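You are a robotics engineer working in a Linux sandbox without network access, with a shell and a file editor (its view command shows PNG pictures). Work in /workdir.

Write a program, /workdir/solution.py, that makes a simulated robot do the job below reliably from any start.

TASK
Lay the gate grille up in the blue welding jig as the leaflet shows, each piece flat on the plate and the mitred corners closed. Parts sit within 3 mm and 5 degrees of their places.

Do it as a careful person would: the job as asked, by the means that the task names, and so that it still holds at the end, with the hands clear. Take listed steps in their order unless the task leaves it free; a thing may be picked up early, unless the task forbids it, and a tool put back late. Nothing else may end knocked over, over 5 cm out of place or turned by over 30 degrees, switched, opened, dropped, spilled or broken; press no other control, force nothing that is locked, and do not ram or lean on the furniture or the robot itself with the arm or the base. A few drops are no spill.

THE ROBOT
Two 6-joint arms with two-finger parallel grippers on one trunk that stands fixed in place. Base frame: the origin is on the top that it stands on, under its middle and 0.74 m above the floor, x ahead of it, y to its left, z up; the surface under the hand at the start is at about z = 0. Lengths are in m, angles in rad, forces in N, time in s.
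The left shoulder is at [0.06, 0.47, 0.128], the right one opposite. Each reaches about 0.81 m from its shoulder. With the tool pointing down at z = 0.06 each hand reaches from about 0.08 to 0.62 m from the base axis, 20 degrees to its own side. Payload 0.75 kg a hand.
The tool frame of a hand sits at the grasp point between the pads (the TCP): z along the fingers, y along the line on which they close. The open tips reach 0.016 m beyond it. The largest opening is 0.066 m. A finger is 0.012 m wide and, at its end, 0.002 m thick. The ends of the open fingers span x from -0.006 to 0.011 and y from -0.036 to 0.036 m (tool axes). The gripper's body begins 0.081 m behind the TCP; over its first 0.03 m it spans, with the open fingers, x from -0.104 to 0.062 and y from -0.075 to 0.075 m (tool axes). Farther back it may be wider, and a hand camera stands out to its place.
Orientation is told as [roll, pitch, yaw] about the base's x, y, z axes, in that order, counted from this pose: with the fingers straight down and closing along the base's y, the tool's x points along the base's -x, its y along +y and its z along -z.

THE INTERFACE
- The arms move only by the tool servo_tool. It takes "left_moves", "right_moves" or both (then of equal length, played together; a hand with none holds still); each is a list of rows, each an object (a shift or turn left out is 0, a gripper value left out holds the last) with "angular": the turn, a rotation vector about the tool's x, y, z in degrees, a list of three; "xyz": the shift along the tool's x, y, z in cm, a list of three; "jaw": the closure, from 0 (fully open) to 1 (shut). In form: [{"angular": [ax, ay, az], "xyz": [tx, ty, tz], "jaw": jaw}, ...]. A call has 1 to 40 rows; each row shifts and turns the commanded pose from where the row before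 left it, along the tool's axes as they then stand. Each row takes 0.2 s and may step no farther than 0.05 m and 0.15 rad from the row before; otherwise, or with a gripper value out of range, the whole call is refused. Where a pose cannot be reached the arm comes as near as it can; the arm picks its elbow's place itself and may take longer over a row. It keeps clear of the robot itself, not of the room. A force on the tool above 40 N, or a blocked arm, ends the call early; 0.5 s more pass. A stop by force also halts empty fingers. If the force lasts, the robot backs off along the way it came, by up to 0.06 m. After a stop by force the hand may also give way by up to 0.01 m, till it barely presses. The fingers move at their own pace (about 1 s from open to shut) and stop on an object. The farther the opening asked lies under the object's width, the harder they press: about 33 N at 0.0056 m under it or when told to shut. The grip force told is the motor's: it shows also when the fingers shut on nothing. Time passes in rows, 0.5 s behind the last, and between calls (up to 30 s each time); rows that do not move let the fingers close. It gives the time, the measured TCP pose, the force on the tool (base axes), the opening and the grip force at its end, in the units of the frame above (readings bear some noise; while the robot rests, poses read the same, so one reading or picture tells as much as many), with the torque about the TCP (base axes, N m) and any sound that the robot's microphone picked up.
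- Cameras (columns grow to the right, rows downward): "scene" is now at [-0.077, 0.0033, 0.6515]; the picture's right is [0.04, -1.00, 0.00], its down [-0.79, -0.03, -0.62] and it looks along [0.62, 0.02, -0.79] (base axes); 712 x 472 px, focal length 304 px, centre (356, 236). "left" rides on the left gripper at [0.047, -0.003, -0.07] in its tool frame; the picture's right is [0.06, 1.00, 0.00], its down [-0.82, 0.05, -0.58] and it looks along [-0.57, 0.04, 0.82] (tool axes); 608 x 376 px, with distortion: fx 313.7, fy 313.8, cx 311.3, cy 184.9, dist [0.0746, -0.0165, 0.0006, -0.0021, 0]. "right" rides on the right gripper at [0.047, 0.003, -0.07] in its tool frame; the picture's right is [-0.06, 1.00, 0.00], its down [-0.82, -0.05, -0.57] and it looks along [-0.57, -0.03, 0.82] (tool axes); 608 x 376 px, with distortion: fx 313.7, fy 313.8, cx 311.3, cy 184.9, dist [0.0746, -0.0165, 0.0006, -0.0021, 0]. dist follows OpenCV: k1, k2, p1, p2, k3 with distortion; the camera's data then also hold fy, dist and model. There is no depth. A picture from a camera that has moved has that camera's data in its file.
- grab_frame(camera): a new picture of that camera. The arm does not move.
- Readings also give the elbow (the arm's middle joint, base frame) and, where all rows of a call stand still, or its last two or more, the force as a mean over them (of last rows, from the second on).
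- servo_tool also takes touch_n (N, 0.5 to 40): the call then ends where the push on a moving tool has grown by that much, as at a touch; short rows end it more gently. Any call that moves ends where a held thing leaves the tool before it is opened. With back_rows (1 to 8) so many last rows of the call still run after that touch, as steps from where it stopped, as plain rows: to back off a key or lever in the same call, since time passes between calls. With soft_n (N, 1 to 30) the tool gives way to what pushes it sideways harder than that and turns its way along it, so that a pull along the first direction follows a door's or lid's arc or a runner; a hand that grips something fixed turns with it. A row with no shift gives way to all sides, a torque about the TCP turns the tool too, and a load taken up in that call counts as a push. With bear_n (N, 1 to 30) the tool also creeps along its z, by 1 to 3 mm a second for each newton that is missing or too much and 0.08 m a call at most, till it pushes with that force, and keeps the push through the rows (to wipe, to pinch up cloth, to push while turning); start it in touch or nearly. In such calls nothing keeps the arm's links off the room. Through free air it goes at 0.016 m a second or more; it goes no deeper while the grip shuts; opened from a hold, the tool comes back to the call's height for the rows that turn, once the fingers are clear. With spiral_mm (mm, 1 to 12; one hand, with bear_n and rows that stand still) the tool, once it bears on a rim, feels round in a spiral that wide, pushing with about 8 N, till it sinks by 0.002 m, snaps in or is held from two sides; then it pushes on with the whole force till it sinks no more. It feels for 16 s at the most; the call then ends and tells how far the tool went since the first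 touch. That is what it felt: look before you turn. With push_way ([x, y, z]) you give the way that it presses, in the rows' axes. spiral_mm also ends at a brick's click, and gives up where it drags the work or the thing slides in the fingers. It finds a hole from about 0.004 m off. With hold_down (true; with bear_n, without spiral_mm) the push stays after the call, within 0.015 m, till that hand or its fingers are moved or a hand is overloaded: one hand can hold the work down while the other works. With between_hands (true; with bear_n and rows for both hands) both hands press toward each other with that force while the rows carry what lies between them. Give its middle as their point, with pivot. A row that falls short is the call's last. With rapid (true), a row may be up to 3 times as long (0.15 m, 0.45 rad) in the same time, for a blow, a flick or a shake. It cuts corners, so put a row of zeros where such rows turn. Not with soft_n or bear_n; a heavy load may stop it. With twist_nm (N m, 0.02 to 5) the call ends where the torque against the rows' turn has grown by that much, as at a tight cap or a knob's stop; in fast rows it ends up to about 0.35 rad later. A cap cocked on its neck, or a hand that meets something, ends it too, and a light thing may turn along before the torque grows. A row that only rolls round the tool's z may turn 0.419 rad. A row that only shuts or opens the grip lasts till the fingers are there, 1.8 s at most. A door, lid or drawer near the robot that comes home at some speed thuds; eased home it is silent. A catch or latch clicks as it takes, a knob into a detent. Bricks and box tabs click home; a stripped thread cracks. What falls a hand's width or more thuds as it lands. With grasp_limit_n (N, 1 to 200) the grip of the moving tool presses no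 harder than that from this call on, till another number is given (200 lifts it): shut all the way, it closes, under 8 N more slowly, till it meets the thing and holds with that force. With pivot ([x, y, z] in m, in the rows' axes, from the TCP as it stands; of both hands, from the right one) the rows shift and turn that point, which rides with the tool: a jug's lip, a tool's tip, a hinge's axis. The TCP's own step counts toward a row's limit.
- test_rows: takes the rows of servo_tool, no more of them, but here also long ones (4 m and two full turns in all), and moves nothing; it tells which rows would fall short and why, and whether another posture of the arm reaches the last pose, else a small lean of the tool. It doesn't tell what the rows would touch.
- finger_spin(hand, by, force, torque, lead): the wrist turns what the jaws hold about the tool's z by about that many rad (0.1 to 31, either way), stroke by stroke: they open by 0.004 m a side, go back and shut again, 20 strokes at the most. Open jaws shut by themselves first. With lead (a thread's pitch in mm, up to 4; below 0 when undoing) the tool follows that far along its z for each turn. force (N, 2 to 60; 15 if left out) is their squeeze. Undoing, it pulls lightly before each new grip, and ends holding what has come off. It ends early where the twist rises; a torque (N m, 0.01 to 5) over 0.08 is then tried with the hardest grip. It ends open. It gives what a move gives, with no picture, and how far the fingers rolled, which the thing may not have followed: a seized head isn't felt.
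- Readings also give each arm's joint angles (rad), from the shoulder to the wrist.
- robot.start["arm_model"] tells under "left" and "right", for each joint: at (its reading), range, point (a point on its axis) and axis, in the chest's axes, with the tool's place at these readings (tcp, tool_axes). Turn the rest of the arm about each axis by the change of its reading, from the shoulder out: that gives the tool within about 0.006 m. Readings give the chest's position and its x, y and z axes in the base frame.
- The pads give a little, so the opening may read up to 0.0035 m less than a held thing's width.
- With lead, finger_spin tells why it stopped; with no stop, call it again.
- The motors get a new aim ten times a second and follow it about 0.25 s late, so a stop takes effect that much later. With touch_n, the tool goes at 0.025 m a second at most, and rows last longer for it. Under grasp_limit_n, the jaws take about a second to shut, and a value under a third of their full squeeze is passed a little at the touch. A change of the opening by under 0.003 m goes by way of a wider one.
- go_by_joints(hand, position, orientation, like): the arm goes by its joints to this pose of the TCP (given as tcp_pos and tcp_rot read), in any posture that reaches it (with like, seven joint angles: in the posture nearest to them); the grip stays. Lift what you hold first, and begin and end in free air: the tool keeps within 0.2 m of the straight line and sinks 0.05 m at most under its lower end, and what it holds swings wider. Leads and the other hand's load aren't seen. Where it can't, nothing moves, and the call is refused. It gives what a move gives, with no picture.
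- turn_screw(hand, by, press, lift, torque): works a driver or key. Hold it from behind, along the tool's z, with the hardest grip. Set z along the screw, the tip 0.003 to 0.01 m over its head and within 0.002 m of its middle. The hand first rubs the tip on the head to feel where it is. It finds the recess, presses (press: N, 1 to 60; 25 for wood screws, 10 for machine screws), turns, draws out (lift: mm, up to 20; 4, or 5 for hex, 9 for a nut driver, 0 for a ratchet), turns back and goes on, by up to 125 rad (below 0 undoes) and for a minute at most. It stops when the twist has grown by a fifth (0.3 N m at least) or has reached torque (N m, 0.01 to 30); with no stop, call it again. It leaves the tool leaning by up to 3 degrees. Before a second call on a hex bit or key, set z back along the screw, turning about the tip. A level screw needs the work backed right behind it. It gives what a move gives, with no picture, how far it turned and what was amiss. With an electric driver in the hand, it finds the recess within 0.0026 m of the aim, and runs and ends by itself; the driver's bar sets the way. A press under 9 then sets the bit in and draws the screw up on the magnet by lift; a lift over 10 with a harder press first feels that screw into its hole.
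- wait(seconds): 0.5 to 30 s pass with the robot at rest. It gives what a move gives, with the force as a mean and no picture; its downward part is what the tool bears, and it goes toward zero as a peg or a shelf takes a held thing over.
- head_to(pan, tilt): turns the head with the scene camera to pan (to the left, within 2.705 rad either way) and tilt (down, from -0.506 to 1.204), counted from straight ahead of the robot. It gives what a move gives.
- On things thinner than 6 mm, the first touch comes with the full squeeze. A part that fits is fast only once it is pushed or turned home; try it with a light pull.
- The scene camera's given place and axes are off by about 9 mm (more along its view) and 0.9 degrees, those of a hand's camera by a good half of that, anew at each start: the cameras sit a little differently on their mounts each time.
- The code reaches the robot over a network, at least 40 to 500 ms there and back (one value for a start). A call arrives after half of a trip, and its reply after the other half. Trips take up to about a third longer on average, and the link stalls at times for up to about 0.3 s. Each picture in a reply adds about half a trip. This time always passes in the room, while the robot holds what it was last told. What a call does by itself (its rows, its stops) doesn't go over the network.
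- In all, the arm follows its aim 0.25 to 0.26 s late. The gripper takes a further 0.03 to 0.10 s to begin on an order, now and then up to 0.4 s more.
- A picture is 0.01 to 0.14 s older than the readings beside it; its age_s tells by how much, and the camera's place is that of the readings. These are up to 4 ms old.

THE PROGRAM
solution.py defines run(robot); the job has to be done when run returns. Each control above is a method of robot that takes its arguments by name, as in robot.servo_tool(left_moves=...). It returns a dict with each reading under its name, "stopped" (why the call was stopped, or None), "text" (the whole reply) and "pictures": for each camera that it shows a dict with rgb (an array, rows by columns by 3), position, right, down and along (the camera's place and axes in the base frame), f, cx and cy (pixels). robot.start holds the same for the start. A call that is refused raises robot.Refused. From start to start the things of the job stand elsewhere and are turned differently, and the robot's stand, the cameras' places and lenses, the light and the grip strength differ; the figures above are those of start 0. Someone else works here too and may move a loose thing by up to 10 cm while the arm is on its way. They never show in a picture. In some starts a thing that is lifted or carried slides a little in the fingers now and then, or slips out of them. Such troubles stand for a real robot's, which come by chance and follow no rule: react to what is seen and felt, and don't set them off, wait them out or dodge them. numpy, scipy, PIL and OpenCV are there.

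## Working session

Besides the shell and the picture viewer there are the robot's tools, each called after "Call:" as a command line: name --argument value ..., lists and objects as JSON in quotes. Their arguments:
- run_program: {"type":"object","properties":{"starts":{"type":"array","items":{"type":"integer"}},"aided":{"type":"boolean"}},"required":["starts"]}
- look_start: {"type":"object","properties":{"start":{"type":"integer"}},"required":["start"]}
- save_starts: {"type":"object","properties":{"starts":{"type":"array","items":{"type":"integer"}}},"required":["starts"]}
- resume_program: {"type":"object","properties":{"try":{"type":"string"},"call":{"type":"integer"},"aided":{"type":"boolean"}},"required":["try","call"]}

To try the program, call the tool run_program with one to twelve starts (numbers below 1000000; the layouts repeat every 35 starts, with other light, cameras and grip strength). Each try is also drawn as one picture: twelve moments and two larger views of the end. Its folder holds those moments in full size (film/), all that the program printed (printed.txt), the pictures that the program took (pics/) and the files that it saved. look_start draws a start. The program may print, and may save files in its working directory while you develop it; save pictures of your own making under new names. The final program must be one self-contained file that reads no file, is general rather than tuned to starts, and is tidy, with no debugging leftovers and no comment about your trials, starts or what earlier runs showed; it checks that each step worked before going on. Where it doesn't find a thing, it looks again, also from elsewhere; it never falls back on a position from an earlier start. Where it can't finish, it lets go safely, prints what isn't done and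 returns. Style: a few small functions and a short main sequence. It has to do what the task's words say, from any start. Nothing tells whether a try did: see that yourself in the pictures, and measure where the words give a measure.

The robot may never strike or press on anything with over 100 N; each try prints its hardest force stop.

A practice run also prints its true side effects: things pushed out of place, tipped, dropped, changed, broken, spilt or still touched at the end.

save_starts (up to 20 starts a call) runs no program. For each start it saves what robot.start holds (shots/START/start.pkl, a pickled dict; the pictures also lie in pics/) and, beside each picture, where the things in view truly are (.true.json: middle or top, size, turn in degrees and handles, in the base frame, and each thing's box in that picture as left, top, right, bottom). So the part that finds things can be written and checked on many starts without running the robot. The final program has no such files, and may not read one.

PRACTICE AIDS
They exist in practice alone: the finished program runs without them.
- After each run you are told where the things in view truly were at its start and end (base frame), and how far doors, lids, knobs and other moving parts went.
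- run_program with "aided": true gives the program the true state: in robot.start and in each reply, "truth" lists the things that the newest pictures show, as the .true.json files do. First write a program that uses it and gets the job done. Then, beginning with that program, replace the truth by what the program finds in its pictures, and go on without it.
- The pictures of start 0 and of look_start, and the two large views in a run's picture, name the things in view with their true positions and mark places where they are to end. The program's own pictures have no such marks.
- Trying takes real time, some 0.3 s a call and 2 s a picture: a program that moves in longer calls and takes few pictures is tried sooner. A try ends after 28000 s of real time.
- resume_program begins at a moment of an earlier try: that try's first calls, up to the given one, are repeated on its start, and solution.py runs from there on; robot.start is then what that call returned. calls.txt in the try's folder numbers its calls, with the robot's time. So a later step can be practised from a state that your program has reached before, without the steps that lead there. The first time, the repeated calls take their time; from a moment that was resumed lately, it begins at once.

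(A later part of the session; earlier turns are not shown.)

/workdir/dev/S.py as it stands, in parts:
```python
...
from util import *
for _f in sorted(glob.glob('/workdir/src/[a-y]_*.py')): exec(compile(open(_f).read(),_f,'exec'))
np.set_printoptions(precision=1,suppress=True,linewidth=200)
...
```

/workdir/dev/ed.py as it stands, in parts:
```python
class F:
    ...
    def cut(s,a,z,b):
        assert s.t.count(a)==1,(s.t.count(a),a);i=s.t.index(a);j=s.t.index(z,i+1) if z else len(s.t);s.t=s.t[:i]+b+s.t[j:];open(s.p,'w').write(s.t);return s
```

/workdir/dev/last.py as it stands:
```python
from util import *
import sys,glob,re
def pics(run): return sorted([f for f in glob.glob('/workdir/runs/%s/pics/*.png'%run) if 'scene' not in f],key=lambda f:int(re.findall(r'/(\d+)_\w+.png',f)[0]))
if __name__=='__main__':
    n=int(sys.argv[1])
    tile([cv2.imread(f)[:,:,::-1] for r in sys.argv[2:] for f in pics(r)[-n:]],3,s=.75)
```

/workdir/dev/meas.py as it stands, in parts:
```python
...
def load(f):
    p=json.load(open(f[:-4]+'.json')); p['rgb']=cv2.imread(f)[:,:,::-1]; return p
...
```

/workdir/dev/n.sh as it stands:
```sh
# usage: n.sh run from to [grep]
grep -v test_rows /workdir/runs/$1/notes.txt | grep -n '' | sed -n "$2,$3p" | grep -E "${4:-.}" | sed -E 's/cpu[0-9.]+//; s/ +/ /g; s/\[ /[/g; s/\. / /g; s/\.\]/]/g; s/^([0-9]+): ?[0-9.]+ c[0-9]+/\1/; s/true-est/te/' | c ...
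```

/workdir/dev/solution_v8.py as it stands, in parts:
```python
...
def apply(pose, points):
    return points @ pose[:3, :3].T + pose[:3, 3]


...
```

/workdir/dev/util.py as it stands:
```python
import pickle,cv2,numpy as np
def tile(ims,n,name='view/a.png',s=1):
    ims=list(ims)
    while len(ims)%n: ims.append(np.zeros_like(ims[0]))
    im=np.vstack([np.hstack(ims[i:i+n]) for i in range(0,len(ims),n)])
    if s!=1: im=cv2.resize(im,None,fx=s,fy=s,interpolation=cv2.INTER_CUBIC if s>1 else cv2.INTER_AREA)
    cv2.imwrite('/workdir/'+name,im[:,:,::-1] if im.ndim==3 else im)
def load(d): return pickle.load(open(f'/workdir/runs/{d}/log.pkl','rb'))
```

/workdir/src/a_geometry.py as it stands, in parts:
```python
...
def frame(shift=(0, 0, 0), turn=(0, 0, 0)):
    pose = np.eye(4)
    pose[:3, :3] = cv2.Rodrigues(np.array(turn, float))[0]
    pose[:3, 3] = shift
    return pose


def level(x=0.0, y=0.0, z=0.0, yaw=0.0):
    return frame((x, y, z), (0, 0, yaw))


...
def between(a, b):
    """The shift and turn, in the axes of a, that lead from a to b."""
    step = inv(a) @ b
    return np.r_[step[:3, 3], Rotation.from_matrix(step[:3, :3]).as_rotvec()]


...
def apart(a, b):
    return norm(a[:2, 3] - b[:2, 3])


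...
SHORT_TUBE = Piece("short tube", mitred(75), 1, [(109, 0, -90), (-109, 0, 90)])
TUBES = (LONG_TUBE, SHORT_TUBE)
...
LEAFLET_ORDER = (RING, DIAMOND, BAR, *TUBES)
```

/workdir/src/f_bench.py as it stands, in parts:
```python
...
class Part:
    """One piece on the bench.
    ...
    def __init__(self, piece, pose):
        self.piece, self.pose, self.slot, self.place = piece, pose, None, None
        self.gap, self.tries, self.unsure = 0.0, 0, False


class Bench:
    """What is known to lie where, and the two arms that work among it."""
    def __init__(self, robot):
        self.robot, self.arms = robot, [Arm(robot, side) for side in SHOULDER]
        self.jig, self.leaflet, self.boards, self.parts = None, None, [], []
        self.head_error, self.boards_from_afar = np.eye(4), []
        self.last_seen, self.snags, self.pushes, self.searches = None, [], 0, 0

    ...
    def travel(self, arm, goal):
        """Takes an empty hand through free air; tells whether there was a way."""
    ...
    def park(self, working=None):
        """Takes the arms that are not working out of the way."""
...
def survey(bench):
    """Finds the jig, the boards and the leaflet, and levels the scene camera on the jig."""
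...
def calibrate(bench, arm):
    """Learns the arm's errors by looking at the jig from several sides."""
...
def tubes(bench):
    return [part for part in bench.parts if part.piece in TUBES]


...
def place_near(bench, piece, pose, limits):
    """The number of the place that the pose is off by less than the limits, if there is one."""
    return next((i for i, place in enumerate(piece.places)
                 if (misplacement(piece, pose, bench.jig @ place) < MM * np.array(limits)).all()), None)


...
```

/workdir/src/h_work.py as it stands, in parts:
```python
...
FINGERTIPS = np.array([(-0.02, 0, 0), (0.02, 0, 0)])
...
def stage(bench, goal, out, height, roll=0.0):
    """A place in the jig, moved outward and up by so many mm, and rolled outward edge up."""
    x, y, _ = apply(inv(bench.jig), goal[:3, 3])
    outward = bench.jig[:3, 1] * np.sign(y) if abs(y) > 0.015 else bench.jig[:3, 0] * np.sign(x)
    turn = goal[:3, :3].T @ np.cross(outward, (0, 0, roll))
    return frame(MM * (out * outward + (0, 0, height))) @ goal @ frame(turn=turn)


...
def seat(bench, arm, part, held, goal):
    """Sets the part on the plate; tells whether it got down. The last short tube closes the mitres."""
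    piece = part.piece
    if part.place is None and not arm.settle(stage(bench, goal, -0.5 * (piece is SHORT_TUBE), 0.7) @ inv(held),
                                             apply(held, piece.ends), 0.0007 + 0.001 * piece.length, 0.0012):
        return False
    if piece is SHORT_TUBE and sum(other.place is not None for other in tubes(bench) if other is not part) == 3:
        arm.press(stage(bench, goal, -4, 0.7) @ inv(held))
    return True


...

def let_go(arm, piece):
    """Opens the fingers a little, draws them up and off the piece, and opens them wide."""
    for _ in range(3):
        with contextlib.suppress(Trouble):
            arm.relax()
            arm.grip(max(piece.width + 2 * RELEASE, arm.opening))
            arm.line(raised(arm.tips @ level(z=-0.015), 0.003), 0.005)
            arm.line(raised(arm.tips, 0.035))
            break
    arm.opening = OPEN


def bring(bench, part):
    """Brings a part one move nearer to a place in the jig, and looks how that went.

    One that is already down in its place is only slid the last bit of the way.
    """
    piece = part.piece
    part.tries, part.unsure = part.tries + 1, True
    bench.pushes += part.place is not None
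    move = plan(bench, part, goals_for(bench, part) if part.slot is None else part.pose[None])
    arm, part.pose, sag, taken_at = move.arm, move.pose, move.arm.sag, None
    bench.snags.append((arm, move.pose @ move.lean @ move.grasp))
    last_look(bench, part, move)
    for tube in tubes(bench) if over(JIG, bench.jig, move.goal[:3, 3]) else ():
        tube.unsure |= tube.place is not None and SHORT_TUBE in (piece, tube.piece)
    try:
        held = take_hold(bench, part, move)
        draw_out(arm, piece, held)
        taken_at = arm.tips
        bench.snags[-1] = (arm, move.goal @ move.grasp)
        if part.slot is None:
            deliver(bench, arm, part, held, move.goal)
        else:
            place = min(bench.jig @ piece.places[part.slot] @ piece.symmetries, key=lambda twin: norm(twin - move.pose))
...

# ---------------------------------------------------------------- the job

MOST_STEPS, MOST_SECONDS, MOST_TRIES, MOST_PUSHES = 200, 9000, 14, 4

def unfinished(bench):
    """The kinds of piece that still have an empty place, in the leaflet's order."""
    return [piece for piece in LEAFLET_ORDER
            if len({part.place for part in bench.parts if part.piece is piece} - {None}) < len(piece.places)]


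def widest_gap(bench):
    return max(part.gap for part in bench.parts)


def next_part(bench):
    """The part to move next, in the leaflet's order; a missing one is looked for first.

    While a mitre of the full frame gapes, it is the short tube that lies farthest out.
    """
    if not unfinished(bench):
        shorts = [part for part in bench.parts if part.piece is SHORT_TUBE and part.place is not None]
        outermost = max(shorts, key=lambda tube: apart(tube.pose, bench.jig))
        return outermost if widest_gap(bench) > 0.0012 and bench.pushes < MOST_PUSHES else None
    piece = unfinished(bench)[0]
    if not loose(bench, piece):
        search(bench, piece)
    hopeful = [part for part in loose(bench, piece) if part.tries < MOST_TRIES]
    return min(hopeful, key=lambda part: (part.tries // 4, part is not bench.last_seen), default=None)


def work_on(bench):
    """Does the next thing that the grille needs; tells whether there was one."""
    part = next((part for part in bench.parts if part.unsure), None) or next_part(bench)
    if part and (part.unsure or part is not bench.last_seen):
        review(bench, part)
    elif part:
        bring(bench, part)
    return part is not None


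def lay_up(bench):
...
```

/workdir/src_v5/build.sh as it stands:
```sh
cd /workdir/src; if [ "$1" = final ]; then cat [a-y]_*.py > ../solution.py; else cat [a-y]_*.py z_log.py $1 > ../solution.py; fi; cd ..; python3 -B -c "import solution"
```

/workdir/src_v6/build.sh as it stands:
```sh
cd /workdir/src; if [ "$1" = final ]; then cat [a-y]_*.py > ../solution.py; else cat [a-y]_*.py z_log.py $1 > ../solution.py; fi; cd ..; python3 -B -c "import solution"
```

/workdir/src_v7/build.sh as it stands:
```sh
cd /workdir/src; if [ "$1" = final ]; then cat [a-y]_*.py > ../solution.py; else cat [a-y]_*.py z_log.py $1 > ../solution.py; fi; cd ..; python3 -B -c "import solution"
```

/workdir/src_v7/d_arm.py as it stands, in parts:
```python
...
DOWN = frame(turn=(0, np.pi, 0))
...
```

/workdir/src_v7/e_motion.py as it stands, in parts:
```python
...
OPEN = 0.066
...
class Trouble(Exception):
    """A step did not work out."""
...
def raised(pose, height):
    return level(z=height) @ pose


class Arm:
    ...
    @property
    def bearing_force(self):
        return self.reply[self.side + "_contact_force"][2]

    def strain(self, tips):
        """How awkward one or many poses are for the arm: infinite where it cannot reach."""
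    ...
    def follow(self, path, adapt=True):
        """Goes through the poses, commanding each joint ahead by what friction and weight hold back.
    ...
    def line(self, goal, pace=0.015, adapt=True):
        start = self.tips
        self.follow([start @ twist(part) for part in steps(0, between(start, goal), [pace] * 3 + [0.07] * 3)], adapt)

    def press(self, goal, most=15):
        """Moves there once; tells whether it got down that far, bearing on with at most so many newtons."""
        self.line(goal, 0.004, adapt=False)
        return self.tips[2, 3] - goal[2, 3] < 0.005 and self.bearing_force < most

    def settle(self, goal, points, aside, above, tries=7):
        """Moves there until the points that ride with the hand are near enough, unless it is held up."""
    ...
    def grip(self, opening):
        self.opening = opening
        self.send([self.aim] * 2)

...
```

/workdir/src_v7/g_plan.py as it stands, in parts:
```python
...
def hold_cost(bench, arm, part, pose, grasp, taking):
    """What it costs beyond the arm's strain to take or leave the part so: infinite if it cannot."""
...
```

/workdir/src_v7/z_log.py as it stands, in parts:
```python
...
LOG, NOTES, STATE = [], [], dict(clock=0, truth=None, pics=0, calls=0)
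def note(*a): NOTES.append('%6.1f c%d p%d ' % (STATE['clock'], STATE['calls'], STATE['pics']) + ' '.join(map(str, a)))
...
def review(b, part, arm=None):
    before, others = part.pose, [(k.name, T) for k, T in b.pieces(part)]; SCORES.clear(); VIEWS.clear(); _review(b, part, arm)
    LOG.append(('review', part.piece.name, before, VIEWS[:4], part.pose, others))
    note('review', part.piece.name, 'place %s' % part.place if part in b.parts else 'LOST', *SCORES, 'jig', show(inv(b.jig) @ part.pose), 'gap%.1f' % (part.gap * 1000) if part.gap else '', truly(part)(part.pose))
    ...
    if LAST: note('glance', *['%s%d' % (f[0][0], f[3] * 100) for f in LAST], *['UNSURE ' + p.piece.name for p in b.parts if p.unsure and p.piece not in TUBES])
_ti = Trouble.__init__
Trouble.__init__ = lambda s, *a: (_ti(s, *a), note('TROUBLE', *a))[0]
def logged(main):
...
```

View /workdir/view/a.png

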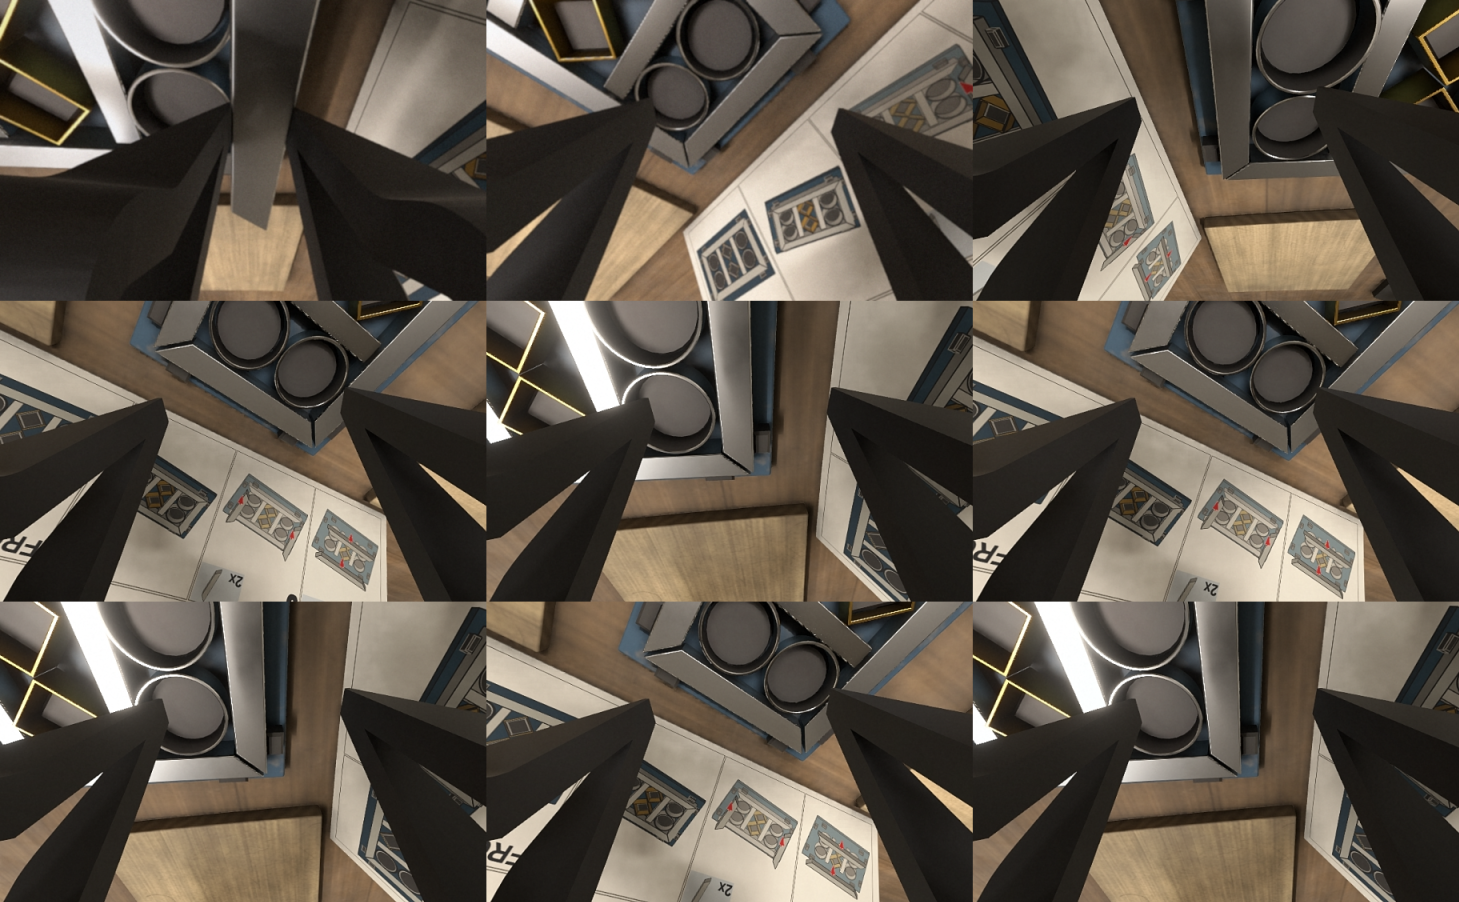

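```bash
cd /workdir/dev; cat > rel.py <<'E'
import sys,re,pickle
from solution_v8 import *
np.set_printoptions(precision=1,suppress=True,linewidth=200)
def show(run,lines):
    L=pickle.load(open(f'/workdir/runs/{run}/log.pkl','rb'))
    N=[l for l in open(f'/workdir/runs/{run}/notes.txt') if 'test_rows' not in l]
    J=[e for e in L if e[0]=='bench'][0][1]
    F=[e for e in L if e[0]=='follow']
    for n in lines:
        t=float(N[n-1].split()[0]); i=min(range(len(F)),key=lambda i:abs(F[i][-1]-t))
        print(N[n-1].strip())
        for e in F[i-1:i+4]:
            print('   ',e[1],'goal',apply(inv(J),e[3][:3,3])*1000,'got',apply(inv(J),e[4][:3,3])*1000,'F',J[:3,:3].T@e[8],'lead',e[6],'sag',J[:3,:3].T@e[5][:3]*1000)
if __name__=='__main__': show(sys.argv[1],map(int,sys.argv[2:]))
E
python3 rel.py 026_start591 359 386 415 442 469; python3 rel.py 026_start556 350 377
```

```text
1679.7 c912 p184   press z23 n1  [ 0.1  3.1 -1.7] F [ 7. -8. -3.]
    left goal [-108.6   -0.6   23.5] got [-108.6   -0.7   23.8] F [-2.6  2.5 -0.4] lead [ 1.   0.3 -0.1  1.   1.   1. ] sag [ 3.4 -0.2  0.7]
    left goal [-105.1   -0.6   23.5] got [-108.2   -1.3   25. ] F [-7.4  7.7 -2.6] lead [-1.  -1.   1.  -1.  -1.   0.8] sag [ 3.4 -0.2  0.7]
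    left goal [-108.2   -1.3   25. ] got [-108.6   -1.9   25.4] F [ 2.3 -1.7 -1.5] lead [ 0.  0. -0.  0.  0. -0.] sag [ 0.5 -0.5 -1.2]
    left goal [-110.6   -7.8   44.5] got [-112.6   -8.8   43.1] F [-2.9  2.4 -0.4] lead [ 1. -1.  1.  1.  1. -1.] sag [ 1.3 -0.2 -0.6]
    left goal [-112.6   -8.8   78.1] got [-113.7   -8.    77. ] F [-0.3 -0.3 -1.8] lead [ 0.7 -1.  -1.   1.   1.  -1. ] sag [ 1.8 -0.5 -0.2]
1765.2 c959 p195   press z22 n1  [ 0.5 -3.   0.4] F [ 7.  6. -1.]
    right goal [-110.3   -1.5   23.3] got [-110.    -0.6   22.2] F [0.5 0.3 3. ] lead [ 1.   1.   0.9  0.2  1.  -0.6] sag [-5.3  2.7 -1.5]
    right goal [-104.9    1.3   22.4] got [-108.     1.7   21.9] F [-6.3 -6.7 -1.4] lead [ 1.  -1.   1.  -1.  -1.   0.9] sag [-5.3  2.7 -1.5]
    right goal [-108.     1.7   21.9] got [-108.2    1.5   22. ] F [-1.  -1.2 -1.6] lead [ 0. -0.  0. -0. -0.  0.] sag [-5.4  2.  -2.6]
    right goal [-109.1    3.4   39.7] got [-109.     1.8   37.9] F [-0.7 -0.9 -2.6] lead [-1. -1. -1. -1.  1.  1.] sag [-5.4  2.6 -1.9]
    right goal [-109.     1.8   72.9] got [-107.9    3.    71.7] F [ 0.4 -0.2 -1.1] lead [-1. -1. -1. -1.  1.  1.] sag [-5.8  2.2 -1.4]
1901.0 c1015 p208   press z23 n1  [ 1.7 -2.7  0.5] F [ 5.  7. -1.]
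    right goal [-110.3    0.    23.2] got [-110.5   -0.1   22.7] F [ 0.2 -1.2  1.9] lead [-0.3  1.   1.   1.  -1.  -1. ] sag [-6.   2.9 -1.6]
    right goal [-105.1   -0.5   23. ] got [-107.8    1.1   22.2] F [-4.4 -7.4 -1.4] lead [ 1. -1.  1. -1. -1.  1.] sag [-6.   2.9 -1.6]
    right goal [-107.8    1.1   22.2] got [-107.8    1.1   22.2] F [-0.2 -0.5 -0.3] lead [ 0. -0.  0. -0. -0.  0.] sag [-6.1  2.8 -2. ]
    right goal [-110.     3.7   40.6] got [-110.3    3.2   38.5] F [-0.6 -1.1 -1.8] lead [-1. -1. -1. -1.  1.  1.] sag [-5.9  3.1 -1.1]
    right goal [-110.3    3.2   73.5] got [-111.6    3.3   72.8] F [-0.2 -0.3 -2.2] lead [-1. -1. -1. -1.  1.  1.] sag [-5.4  3.  -0.9]
2001.2 c1063 p219   press z24 n1  [-0.9  2.9  1. ] F [ 6.  6. -1.]
    right goal [-110.5    1.3   26.3] got [-111.1    0.9   26.2] F [-1.1 -0.6  0.9] lead [-1.   1.   1.   0.6 -1.   1. ] sag [-4.7  3.  -4.2]
    right goal [-105.3    1.1   24.4] got [-108.2    2.    23.4] F [-5.1 -6.2 -0.8] lead [ 1. -1.  1. -1. -1.  1.] sag [-4.7  3.  -4.2]
    right goal [-108.2    2.    23.4] got [-108.3    2.    23.9] F [ 0.2  0.8 -0.7] lead [-0. -0.  0. -0. -0.  0.] sag [-4.2  2.1 -2.5]
    right goal [-108.3    1.8   42.3] got [-108.4    1.1   43.1] F [-0.7 -2.2 -1.3] lead [ 0.2 -1.  -1.   0.   1.  -0.2] sag [-4.1  2.4 -2.8]
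    right goal [-108.4    1.1   78.1] got [-108.2    2.4   73.8] F [ 0.8  2.1 -0.6] lead [ 0.3  1.  -1.   0.   1.  -0.9] sag [-4.2  1.9 -1.6]
2152.6 c1134 p230   press z27 n1  [-0.6  4.4  0.9] F [-1.  0. -2.]
    right goal [109.7  -0.5  26.2] got [109.1   0.2  27.4] F [ 0.6 -1.3  0.8] lead [ 1.  1.  1. -1. -1.  1.] sag [-5.3  1.5 -5.5]
    right goal [105.1   1.1  26.8] got [109.5   0.5  25.9] F [ 0.9 -0.3 -2.3] lead [-1.  -0.1 -0.6 -1.   1.  -1. ] sag [-5.3  1.5 -5.5]
    right goal [109.5   0.5  25.9] got [110.1   1.1  26. ] F [-0.7 -0.9 -2.2] lead [ 0.  0. -0.  0.  0.  0.] sag [-2.8  2.  -2.2]
    right goal [111.3   0.8  44. ] got [111.8   1.7  47.2] F [-0.4 -0.5 -1.2] lead [-0.2 -1.  -1.  -0.1  1.   0.1] sag [-2.9  1.7 -3.4]
    right goal [111.8   1.7  82.2] got [114.4   3.9  82. ] F [-0.1 -0.6 -1.1] lead [-0.2 -1.  -1.  -0.3  1.   0.9] sag [-4.   0.8 -3.4]
2083.3 c950 p196   press z26 n1  [0.7 4.3 0.9] F [-2. -6.  2.]
    right goal [109.2   1.2  26.3] got [109.9   1.9  25.9] F [-0.5 -0.   0.9] lead [-1.  1.  1.  1. -1. -1.] sag [1.9 1.8 1.5]
    right goal [104.8   0.7  26.1] got [109.2   1.4  25.2] F [1.5 6.2 1.6] lead [-1.  1. -1.  1.  1. -1.] sag [1.9 1.8 1.5]
    right goal [109.2   1.4  25.2] got [109.2   1.4  25.2] F [-0.3  0.1  1.5] lead [ 0.  0. -0. -0.  0. -0.] sag [ 1.3  1.6 -0.1]
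    right goal [109.    0.8  43.1] got [108.9   1.   40.2] F [ 0.4 -0.7 -2.1] lead [-0.1 -1.  -1.  -0.1  1.   0.3] sag [1.3 1.5 1.1]
    right goal [108.9   1.   75.2] got [109.2   2.9  73.6] F [-0.8 -0.6 -1.5] lead [-0.1 -1.  -1.  -0.3  1.   0.9] sag [1.2 0.7 1.8]
2208.7 c1015 p207   press z26 n1  [0.4 4.6 1. ] F [-1. -4. -0.]
    right goal [109.1   0.4  26.3] got [109.3  -0.1  25.8] F [-0.5  0.4  0.2] lead [-1.  1.  1.  1. -1. -1.] sag [1.5 1.  1.2]
    right goal [104.7  -0.6  25.5] got [109.3  -0.1  24.5] F [ 0.9  4.  -0.1] lead [-1.  1. -1.  1.  1. -1.] sag [1.5 1.  1.2]
    right goal [109.3  -0.1  24.5] got [109.3  -0.   24.6] F [ 0.8 -0.5 -0.7] lead [ 0. -0.  0.  0.  0.  0.] sag [1.2 0.5 1.5]
    right goal [109.2  -0.1  42.6] got [109.2  -0.1  41.9] F [-0.4  0.2 -2.4] lead [ 0.  -1.  -1.  -0.1  1.   0.2] sag [1.2 0.5 1.8]
    right goal [109.2  -0.1  76.9] got [107.9  -0.9  77.1] F [-0.7 -0.1 -0.7] lead [ 0.1 -1.  -1.  -0.1  1.   0.6] sag [1.7 0.8 1.7]
```

```bash
cd /workdir; cat dev/ed.py; python3 - <<'E'
import re
def rep(p,a,b):
    s=open(p).read(); assert s.count(a)==1,(p,a,s.count(a)); open(p,'w').write(s.replace(a,b))
H='src/h_work.py'
import glob
def where(a): return [f for f in glob.glob('src/[a-y]_*.py') if a in open(f).read()][0]
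rep(H,'''    if part.place is None and not arm.settle(stage(bench, goal, -0.5 * (piece is SHORT_TUBE), 0.7) @ inv(held),
                                             apply(held, piece.ends), 0.0007 + 0.001 * piece.length, 0.0012):
''','''    if not arm.settle(stage(bench, goal, -0.5 * (piece is SHORT_TUBE), 0.7) @ inv(held),
                      apply(held, piece.ends), 0.0007 + 0.001 * piece.length, 0.0012):
''')
rep(H,'''sum(other.place is not None for other in tubes(bench) if other is not part) == 3''','''sum(tube.place is not None for tube in tubes(bench)) == 3''')
rep(H,'''    bench.pushes += part.place is not None
''','')
rep(H,'''        let_go(arm, piece)
    review(bench, part, arm)
''','''        let_go(arm, piece)
    review(bench, part, arm)


def reach_behind(bench, tube, place):
    """Brings a hand above the spot just outside a tube's place; gives the arm and its pose down at that spot."""
    choices = []
    for arm, pitch, quarters in itertools.product(bench.arms, (0, 0.25, -0.25, 0.5, -0.5), range(4)):
        spot = frame((0, 0.024, 0.001), (0, pitch, 0)) @ level(yaw=quarters * np.pi / 2) @ DOWN
        choices.append((arm.strain(place @ spot) + 8 * pitch ** 2, arm, spot))
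    for _, arm, spot in sorted(choices, key=lambda choice: choice[0]):
        if hold_cost(bench, arm, tube, place, spot, False) < np.inf and bench.travel(arm, raised(place @ spot, 0.05)):
            return arm, place @ spot
    raise Trouble(f"there is no way to push the {tube.piece.name}")


def push_home(bench, tube):
    """Closes the mitres: the shut fingers push a tube inward until it resists."""
    place, tube.pushes = bench.jig @ tube.piece.places[tube.place], tube.pushes + 1
    (arm, start), outward = reach_behind(bench, tube, place), place[:3, 1]
    for other in tubes(bench):
        other.unsure = True
    try:
        arm.grip(0)
        if all(arm.settle(raised(start, height), FINGERTIPS, 0.0015, 0.0015) for height in (0.016, 0)):
            for way in np.arange(0.007, 0.026, 0.003):
                arm.line(frame(-way * outward) @ start, 0.004, adapt=False)
                if arm.force @ outward > 9:
                    break
    finally:
        arm.line(start, 0.006)
        arm.line(raised(start, 0.05))
        arm.opening = OPEN
''')
rep(H,'''MOST_PUSHES = 200, 9000, 14, 4''','''MOST_PUSHES = 200, 9000, 14, 2''')
rep(H,'''    if not unfinished(bench):
        shorts = [part for part in bench.parts if part.piece is SHORT_TUBE and part.place is not None]
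        outermost = max(shorts, key=lambda tube: apart(tube.pose, bench.jig))
        return outermost if widest_gap(bench) > 0.0012 and bench.pushes < MOST_PUSHES else None
''','''    if not unfinished(bench):
        shorts = [part for part in bench.parts if part.piece is SHORT_TUBE and part.place is not None]
        tube = min(shorts, key=lambda part: (part.pushes, -apart(part.pose, bench.jig)))
        return tube if widest_gap(bench) > 0.0012 and tube.pushes < MOST_PUSHES else None
''')
rep(H,'''    While a mitre of the full frame gapes, it is the short tube that lies farthest out.
''','''    While a mitre of the full frame gapes, the short tubes take turns, the one farther out first.
''')
rep(H,'''    if part and (part.unsure or part is not bench.last_seen):
        review(bench, part)
    elif part:
        bring(bench, part)
    return part is not None
''','''    if part is None:
        return False
    if part.unsure or part is not bench.last_seen:
        review(bench, part)
    elif part.place is None:
        bring(bench, part)
    else:
        push_home(bench, part)
    return True
''')
f=where('def bearing_force')
rep(f,'''    def bearing_force(self):
        return self.reply[self.side + "_contact_force"][2]
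''','''    def force(self):
        return np.array(self.reply[self.side + "_contact_force"])
''')
s=open(f).read().replace('self.bearing_force','self.force[2]'); open(f,'w').write(s)
f=where('self.gap, self.tries, self.unsure')
rep(f,'self.gap, self.tries, self.unsure = 0.0, 0, False','self.gap, self.tries, self.pushes, self.unsure = 0.0, 0, 0, False')
rep(f,'self.last_seen, self.snags, self.pushes, self.searches = None, [], 0, 0','self.last_seen, self.snags, self.searches = None, [], 0')
E
grep -n "bearing_force\|bench.pushes" src/*.py
cat > dev/t_push.py <<'E'


def finish_only(robot):
    bench = Bench(robot)
    survey(bench)
    bench.parts = [Part(k, bench.jig @ p) for k in LEAFLET_ORDER for p in k.places]
    for part in bench.parts:
        part.place = place_near(bench, part.piece, part.pose, (1, 1, 1)); part.unsure = part.piece in TUBES
    for arm in bench.arms:
        calibrate(bench, arm)
    lay_up(bench)
    if not any(p.pushes for p in bench.parts):
        for tube in bench.parts[-2:]:
            push_home(bench, tube); lay_up(bench)
    bench.park()
run = logged(finish_only)
E
python3 - <<'E'
p='/workdir/src/z_log.py'
s=open(p).read()
s=s.replace("_ti = Trouble.__init__","""_ph = push_home
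def push_home(b, tube):
    n = len(LOG); note('PUSH', tube.place)
    try: _ph(b, tube)
    finally:
        P = b.jig @ tube.piece.places[tube.place]
        F = [e for e in LOG[n:] if e[0] == 'follow' and e[3][2, 3] < 0.03]
        if F: note('  pushing', F[0][1], (between(P, F[0][3] @ DOWN) * U)[3:].round())
        for e in F: note('  pushing', apply(inv(P), e[3][:3, 3])[1:2] * 1000, 'got', apply(inv(P), e[4][:3, 3]) * 1000, 'F', P[:3, :3].T @ e[8])
_ti = Trouble.__init__""")
open(p,'w').write(s)
E
sh src/build.sh ../dev/t_push.py
```

```text
class F:
    def __init__(s,p): s.p='/workdir/src/'+p;s.t=open(s.p).read()
    def rep(s,a,b):
        assert s.t.count(a)==1,(s.t.count(a),a);s.t=s.t.replace(a,b);open(s.p,'w').write(s.t);return s
    def cut(s,a,z,b):
        assert s.t.count(a)==1,(s.t.count(a),a);i=s.t.index(a);j=s.t.index(z,i+1) if z else len(s.t);s.t=s.t[:i]+b+s.t[j:];open(s.p,'w').write(s.t);return s
```

Call:
resume_program --try "024_start521" --call 865 --aided true

```text
start 521: the program ran to its end; ended at 2068 s after 121 calls; force stops 0; side effects: none; picture: runs/027_start521/film.png
truly, at the start (base frame, m): 
truly, at the end (base frame, m): blue welding jig middle [0.283, -0.005, 0.012], turned 176.0 degrees; grille ring middle [0.21, -0.027, 0.022], turned 5.0 degrees; grille ring middle [0.214, 0.028, 0.022], turned 44.0 degrees; grille ring middle [0.355, 0.018, 0.022], turned -91.0 degrees; grille ring middle [0.352, -0.037, 0.022], turned -3.0 degrees; grille diamond middle [0.285, 0.022, 0.022], turned 41.0 degrees; grille diamond middle [0.281, -0.032, 0.022], turned 41.0 degrees; grille bar middle [0.247, -0.002, 0.02], turned -94.0 degrees; grille bar middle [0.319, -0.007, 0.02], turned -94.0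 degrees; long mitred tube middle [0.286, 0.061, 0.022], turned 176.0 degrees; long mitred tube middle [0.278, -0.071, 0.022], turned -4.0 degrees; short mitred tube middle [0.174, 0.002, 0.022], turned -94.0 degrees; short mitred tube middle [0.391, -0.013, 0.022], turned 86.0 degrees
```

```bash
cd /workdir; sh dev/n.sh 027_start521 1 500 "review|PUSH|pushing|TROUBLE|!!|Error"
```

```text
20 p19 review long tube place 0 0.83 jig [0.7 66.2 21.7] y0.2 t0.0 
24 p21 review long tube place 1 0.72 jig [-1 -66.1 21.7] y-179.7 t0.0 
28 p23 review short tube place 0 0.81 jig [109.2 0.5 21.7] y-90.0 t0.0 gap0.9 
32 p25 review short tube place 1 0.84 jig [-109.8 0.2 21.7] y89.9 t0.0 gap1.8 
33 p25 PUSH 1
36 p25 pushing right [22 0 179]
37 p25 pushing [24] got [-0.4 23.4 1.1] F [-0.3 -0.5 1.5]
38 p25 pushing [17] got [0.8 17.2 0 ] F [-3.3 3.4 -0.6]
39 p25 pushing [14] got [1.3 14.9 -0.3] F [-4.7 3.2 -0.8]
40 p25 pushing [11] got [2 14.1 0.3] F [-4 3.2 -0.4]
41 p25 pushing [8] got [2.4 11.9 0.8] F [-2.5 2.1 0 ]
42 p25 pushing [5] got [2.7 11.8 1 ] F [-6.3 5 0.1]
43 p25 pushing [2] got [3.7 11.7 1.9] F [-5.6 6.3 -1.2]
44 p25 pushing [-1] got [5.5 10.9 3 ] F [-5.8 7.2 -1.8]
45 p25 pushing [24] got [-0.2 24.2 1.8] F [3.5 -3.1 0 ]
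49 p27 review long tube place 0 0.83 jig [0.2 65.7 21.7] y0.0 t0.0 te [0.2 0.5 0.3] tilt 0
53 p29 review long tube place 1 0.72 jig [-1.3 -66 21.7] y-179.9 t0.0 te [-2.9 0.1 0.3] tilt 0
57 p31 review short tube place 0 0.79 jig [109.2 0.7 21.7] y-90.2 t0.0 gap1.0 te [0.1 -0 0.3] tilt 0
61 p33 review short tube place 1 0.81 jig [-107.9 0.8 21.7] y89.8 t0.0 gap1.2 te [-0.4 0.4 0.3] tilt 0
```

```bash
cd /workdir/dev; python3 - <<'E'
from last import *
fs=pics('027_start521')
fs=fs[-10:-8]+fs[-2:]
print(fs)
tile([cv2.imread(f)[:220,:,::-1] for f in fs],2,s=1.3)
E
```

```text
['/workdir/runs/027_start521/pics/999_left.png', '/workdir/runs/027_start521/pics/1002_left.png', '/workdir/runs/027_start521/pics/1042_left.png', '/workdir/runs/027_start521/pics/1045_left.png']
```

View /workdir/view/a.png

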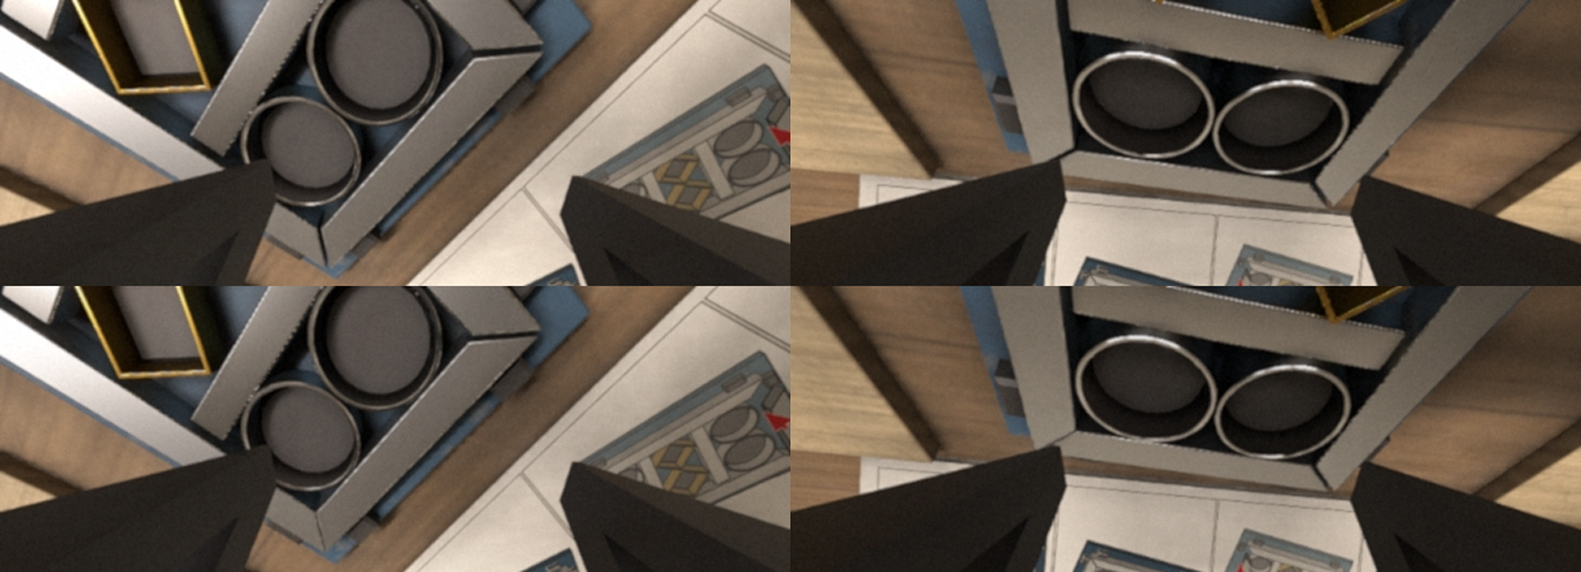

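```bash
cd /workdir/dev; python3 - <<'E'
from ed import F
F('h_work.py').cut('def push_home(','''

# ---------------------------------------------------------------- the job''','''def push_home(bench, tube):
    """Closes the mitres: the shut fingers push a tube straight inward, with a few newtons."""
    place, tube.pushes = bench.jig @ tube.piece.places[tube.place], tube.pushes + 1
    (arm, start), outward = reach_behind(bench, tube, place), place[:3, 1]
    for other in tubes(bench):
        other.unsure = True
    try:
        arm.grip(0)
        if all(arm.settle(raised(start, height), FINGERTIPS, 0.0015, 0.0015) for height in (0.016, 0)):
            aim = frame(-0.006 * outward) @ start
            arm.line(aim, 0.004, adapt=False)
            wanted = arm.force + 6 * outward
            for _ in range(10):
                aim = frame(0.0005 * (arm.force - wanted) * (1, 1, 0)) @ aim
                arm.follow([aim], adapt=False)
    finally:
        arm.line(start, 0.006)
        arm.line(raised(start, 0.05))
        arm.opening = OPEN
''')
s=open('t_push.py').read()
s=s.replace('''    if not any(p.pushes for p in bench.parts):
        for tube in bench.parts[-2:]:
            push_home(bench, tube); lay_up(bench)
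''','''    for tube in bench.parts[-2:]:
        if not tube.pushes:
            push_home(bench, tube); lay_up(bench)
''')
open('t_push.py','w').write(s)
s=open('../src/z_log.py').read().replace("e[3][:3, 3])[1:2]","e[3][:3, 3])[:2]"); open('../src/z_log.py','w').write(s)
E
cd ..; sh src/build.sh ../dev/t_push.py
```

```text
(no output)
```

Call:
resume_program --try "024_start521" --call 865 --aided true

```text
start 521: the program ran to its end; ended at 2626 s after 374 calls; force stops 0; side effects: none; picture: runs/028_start521/film.png
truly, at the start (base frame, m): 
truly, at the end (base frame, m):
```

```bash
cd /workdir; sh dev/n.sh 028_start521 1 500 "review|PUSH|pushing|TROUBLE|!!|Error"
```

```text
22 p21 review long tube place 0 0.48 0.65 jig [0.6 66.6 21.7] y0.2 t0.0 
26 p23 review long tube place 1 0.72 jig [-1 -66.2 21.7] y-179.7 t0.0 
30 p25 review short tube place 0 0.78 jig [109.2 0.7 21.7] y-90.1 t0.0 gap1.0 
34 p27 review short tube place 1 0.85 jig [-109.8 0.1 21.7] y89.9 t0.0 gap1.8 
35 p27 PUSH 1
38 p27 pushing right [22 0 179]
39 p27 pushing [-0 24] got [-1.7 24.6 2.7] F [-0.7 0.1 1.2]
40 p27 pushing [-0 24] got [-0.8 23.7 2 ] F [-0.7 0.9 -0.3]
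41 p27 pushing [-0 18] got [0.5 19.2 0.1] F [-4.3 2.9 0.1]
42 p27 pushing [-0 15] got [0.8 17.1 1.3] F [-2.9 3.4 -1.6]
43 p27 pushing [0.7 12.2] got [1.9 16 2.1] F [-6.5 5.5 -1.3]
44 p27 pushing [-0.4 10.5] got [2 15.9 2.2] F [-4.5 5.5 -0.6]
45 p27 pushing [-0.5 8.8] got [2 16 2.3] F [-6.7 6.7 -0.4]
46 p27 pushing [-1.8 7.7] got [2.1 15.9 2.3] F [-6.6 7.7 -1.1]
47 p27 pushing [-3 7.1] got [2.3 15.9 2.7] F [3.7 0.1 0.5]
48 p27 pushing [1 2.7] got [5.4 15.3 3.6] F [-7.5 8.7 -1.2]
49 p27 pushing [-0.6 2.6] got [5.5 15.3 3.5] F [2.7 1.3 1 ]
50 p27 pushing [2.9 -1.1] got [7.3 14.7 4.6] F [-9.3 10.3 -2.4]
51 p27 pushing [0.4 -0.4] got [7.8 14.7 4.9] F [3.4 1.7 2.5]
52 p27 pushing [-0 24] got [1 24.4 1.4] F [4.3 -3.4 0 ]
56 p29 review long tube place None 0.80 jig [3 66.8 21.7] y0.2 t0.0 te [-0.6 -0.5 0.3] tilt 0
60 p31 review long tube place 1 0.71 jig [-0.7 -66.2 21.7] y-179.9 t0.0 te [-2.3 -0.2 0.3] tilt 0
64 p33 review short tube place 0 0.82 jig [110.1 -0.3 21.7] y-90.2 t0.0 gap0.9 te [-0 0.2 0.3] tilt 0
68 p35 review short tube place None 0.81 jig [-107.7 2.5 21.7] y90.0 t0.0 gap1.8 te [0.1 -0.3 0.3] tilt 0
72 p37 review long tube place None 0.84 jig [3.2 66.7 21.7] y0.3 t0.0 te [-0.8 -0.3 0.3] tilt 0
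83 p40 review long tube place 0 0.83 jig [0.4 65.7 21.7] y-0.0 t0.0 
87 p42 review short tube place 0 0.83 jig [110.5 -1.8 21.7] y-90.0 t0.0 gap0.6 
91 p44 review short tube place 1 0.91 jig [-109.2 1.4 21.7] y90.9 t0.0 gap1.8 
95 p46 review short tube place 0 0.83 jig [110.5 -1.6 21.7] y-90.0 t0.0 gap1.6 
96 p46 PUSH 0
99 p46 pushing right [-0 -0 -0]
100 p46 pushing [0 24] got [-0.7 23.6 1.2] F [1 0.3 0.8]
101 p46 pushing [0 18] got [0.1 17.7 1 ] F [-3.7 1.2 0.1]
102 p46 pushing [0 15] got [1 14.3 1.6] F [-3.5 0.7 1.1]
103 p46 pushing [0.1 11.8] got [0.4 13.5 1.6] F [4.7 -0.9 -0.8]
104 p46 pushing [4.3 7.7] got [3.5 12.2 2.9] F [-6.8 2.5 4.1]
105 p46 pushing [2.7 5.3] got [3.6 12.2 2.8] F [-5.6 2.3 5.2]
106 p46 pushing [1.7 2.9] got [3.9 12.2 2.6] F [1.4 2.5 9.8]
107 p46 pushing [4.2 0.5] got [4.1 12 2.7] F [-7.7 4.2 3.4]
108 p46 pushing [2.2 -1 ] got [4.7 11.3 2.4] F [6.3 2.9 -0.3]
109 p46 pushing [7.2 -3.1] got [6.3 11 3.1] F [-10.1 5.3 4.3]
110 p46 pushing [4 -4.1] got [6.6 11.1 3 ] F [4.3 3.9 0.6]
111 p46 pushing [7.9 -5.7] got [7.4 11 2.9] F [-11.1 6.9 5.6]
112 p46 pushing [0 24] got [-0.1 22.5 1.1] F [4.1 -0.3 -0.5]
116 p48 review long tube place 0 0.85 jig [0.4 66.1 21.7] y0.1 t0.0 
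120 p50 review long tube place 1 0.73 jig [-2.2 -66.2 21.7] y-179.9 t0.0 
124 p52 review short tube place 0 0.75 jig [108 -0.5 21.7] y-89.7 t0.0 gap1.0 
128 p54 review short tube place None 0.84 jig [-109.1 2.2 21.7] y90.7 t0.0 gap1.8 
140 p57 review short tube place 1 0.83 jig [-107.9 -0.2 21.7] y89.5 t0.0 gap1.3 te [-1.4 0.2 0.3] tilt 0
144 p59 review long tube place 0 0.85 jig [-0.2 66.1 21.7] y0.0 t0.0 te [-0.4 -1 0.3] tilt 0
148 p61 review long tube place 1 0.73 jig [-2 -66 21.7] y-179.9 t0.0 te [-2.6 0.1 0.3] tilt 0
152 p63 review short tube place 0 0.77 jig [108.9 -1.7 21.7] y-89.0 t0.0 gap1.1 te [-0.3 0.4 0.3] tilt 0
153 p63 PUSH 0
156 p63 pushing right [-0 -0 0]
157 p63 pushing [0 24] got [0.3 24.8 1.3] F [-0.3 0.3 1.5]
158 p63 pushing [0 18] got [-0.6 17 0.3] F [-1.3 1.3 -0.2]
159 p63 pushing [0 15] got [-0.2 14.6 1 ] F [-3.7 1 0.2]
160 p63 pushing [-1.2 11.8] got [-0.2 13.8 1.1] F [0.6 0.8 2.1]
161 p63 pushing [-0.3 8.6] got [-0.2 13.6 1.1] F [-4.2 2.1 -0.6]
162 p63 pushing [-1.8 6 ] got [-0.2 13.7 1.1] F [-3.2 2.6 3.3]
163 p63 pushing [-2.7 3.6] got [-1.4 12.8 1.1] F [2.6 2.8 -1 ]
164 p63 pushing [-0.8 1.4] got [-1.3 12.8 1.1] F [-7.1 3.7 2.8]
165 p63 pushing [-3.7 -0.4] got [-1.2 12.7 1.1] F [1 4.4 3 ]
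166 p63 pushing [-2.6 -1.9] got [-1.2 12.7 1.1] F [-3 5.5 1.4]
167 p63 pushing [-3.5 -2.9] got [-1.2 12.7 1.1] F [-4.2 6.2 2.3]
168 p63 pushing [-4.9 -3.4] got [-1.6 12.8 1.2] F [5 4.1 -1.7]
169 p63 pushing [0 24] got [-0.7 22.8 1.6] F [-3 0 -0.1]
173 p65 review long tube place 0 0.85 jig [-0.6 66.6 21.7] y0.2 t0.0 
177 p67 review long tube place 1 0.72 jig [-2.2 -66.2 21.7] y180.0 t0.0 
181 p69 review short tube place 0 0.76 jig [108.3 -1.2 21.7] y-89.7 t0.0 gap1.2 
185 p71 review short tube place 1 0.82 jig [-108.3 -0.3 21.7] y89.4 t0.0 gap1.3 
186 p71 PUSH 1
189 p71 pushing right [22 0 179]
190 p71 pushing [-0 24] got [0.2 24.4 1.5] F [0.7 0.2 1.3]
191 p71 pushing [-0 18] got [-0.5 18.4 0 ] F [-4.4 3.6 -0.7]
192 p71 pushing [-0 15] got [0.6 16.5 -0.2] F [-5.1 3.1 -1.5]
193 p71 pushing [-0.3 11.8] got [0.7 14.7 -0.5] F [-5.2 4.5 -1.3]
194 p71 pushing [-0.8 9.3] got [1.5 13.9 0.7] F [-5.2 5.3 -2 ]
195 p71 pushing [-1.2 7.1] got [1.5 13.8 0.8] F [-6.3 5.4 -1.1]
196 p71 pushing [-2.1 5 ] got [1.7 13.8 0.8] F [-3.8 5 -0.7]
197 p71 pushing [-1.8 2.8] got [2.6 13.7 1.7] F [-7.5 8.8 -1.4]
198 p71 pushing [-3.3 2.4] got [2.7 13.7 1.7] F [-3.8 5.8 0.3]
199 p71 pushing [-3 0.5] got [2.8 13.6 1.8] F [-7.3 8.2 -1.3]
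200 p71 pushing [-4.5 -0.2] got [2.8 13.7 1.7] F [-2.1 5.1 2.6]
201 p71 pushing [-3.3 -2.4] got [3.1 13.6 2.6] F [-6.8 10.4 -1.6]
202 p71 pushing [-0 24] got [0.4 24.7 -0.1] F [3.8 -3.2 0 ]
206 p73 review long tube place 0 0.86 jig [0.1 66.6 21.7] y0.2 t0.0 
210 p75 review long tube place 1 0.72 jig [-2.1 -66.1 21.7] y-180.0 t0.0 
214 p77 review short tube place 0 0.78 jig [108.5 -0.8 21.7] y-89.7 t0.0 gap0.9 
218 p79 review short tube place 1 0.81 jig [-108.4 -0 21.7] y89.8 t0.0 gap1.3 
```

```bash
cd /workdir/dev; python3 - <<'E'
from ed import F
F('h_work.py').cut('            aim = frame(-0.006 * outward) @ start','    finally:\n        arm.line(start, 0.006)','''            for way in np.arange(0.007, 0.02, 0.002):
                arm.line(frame(-way * outward) @ start, 0.004, adapt=False)
                if norm(arm.force[:2]) > 8:
                    break
''').rep("push a tube straight inward, with a few newtons.","push a tube inward until it resists.")
open('t_push2.py','w').write('''

_lay = lay_up
def lay_up(bench):
    _lay(bench)
    note('review DONE')
    for tube in [p for p in bench.parts if p.piece is SHORT_TUBE]:
        if not tube.pushes and not unfinished(bench):
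            with contextlib.suppress(Trouble): push_home(bench, tube)
            _lay(bench)
''')
E
cd ..; sh src/build.sh ../dev/t_push2.py; sed -n '/^def reach_behind/,/^# ---/p' solution.py
```

```text
def reach_behind(bench, tube, place):
    """Brings a hand above the spot just outside a tube's place; gives the arm and its pose down at that spot."""
    choices = []
    for arm, pitch, quarters in itertools.product(bench.arms, (0, 0.25, -0.25, 0.5, -0.5), range(4)):
        spot = frame((0, 0.024, 0.001), (0, pitch, 0)) @ level(yaw=quarters * np.pi / 2) @ DOWN
        choices.append((arm.strain(place @ spot) + 8 * pitch ** 2, arm, spot))
    for _, arm, spot in sorted(choices, key=lambda choice: choice[0]):
        if hold_cost(bench, arm, tube, place, spot, False) < np.inf and bench.travel(arm, raised(place @ spot, 0.05)):
            return arm, place @ spot
    raise Trouble(f"there is no way to push the {tube.piece.name}")


def push_home(bench, tube):
    """Closes the mitres: the shut fingers push a tube inward until it resists."""
    place, tube.pushes = bench.jig @ tube.piece.places[tube.place], tube.pushes + 1
    (arm, start), outward = reach_behind(bench, tube, place), place[:3, 1]
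    for other in tubes(bench):
        other.unsure = True
    try:
        arm.grip(0)
        if all(arm.settle(raised(start, height), FINGERTIPS, 0.0015, 0.0015) for height in (0.016, 0)):
            for way in np.arange(0.007, 0.02, 0.002):
                arm.line(frame(-way * outward) @ start, 0.004, adapt=False)
                if norm(arm.force[:2]) > 8:
                    break
    finally:
        arm.line(start, 0.006)
        arm.line(raised(start, 0.05))
        arm.opening = OPEN


# ---------------------------------------------------------------- the job
```

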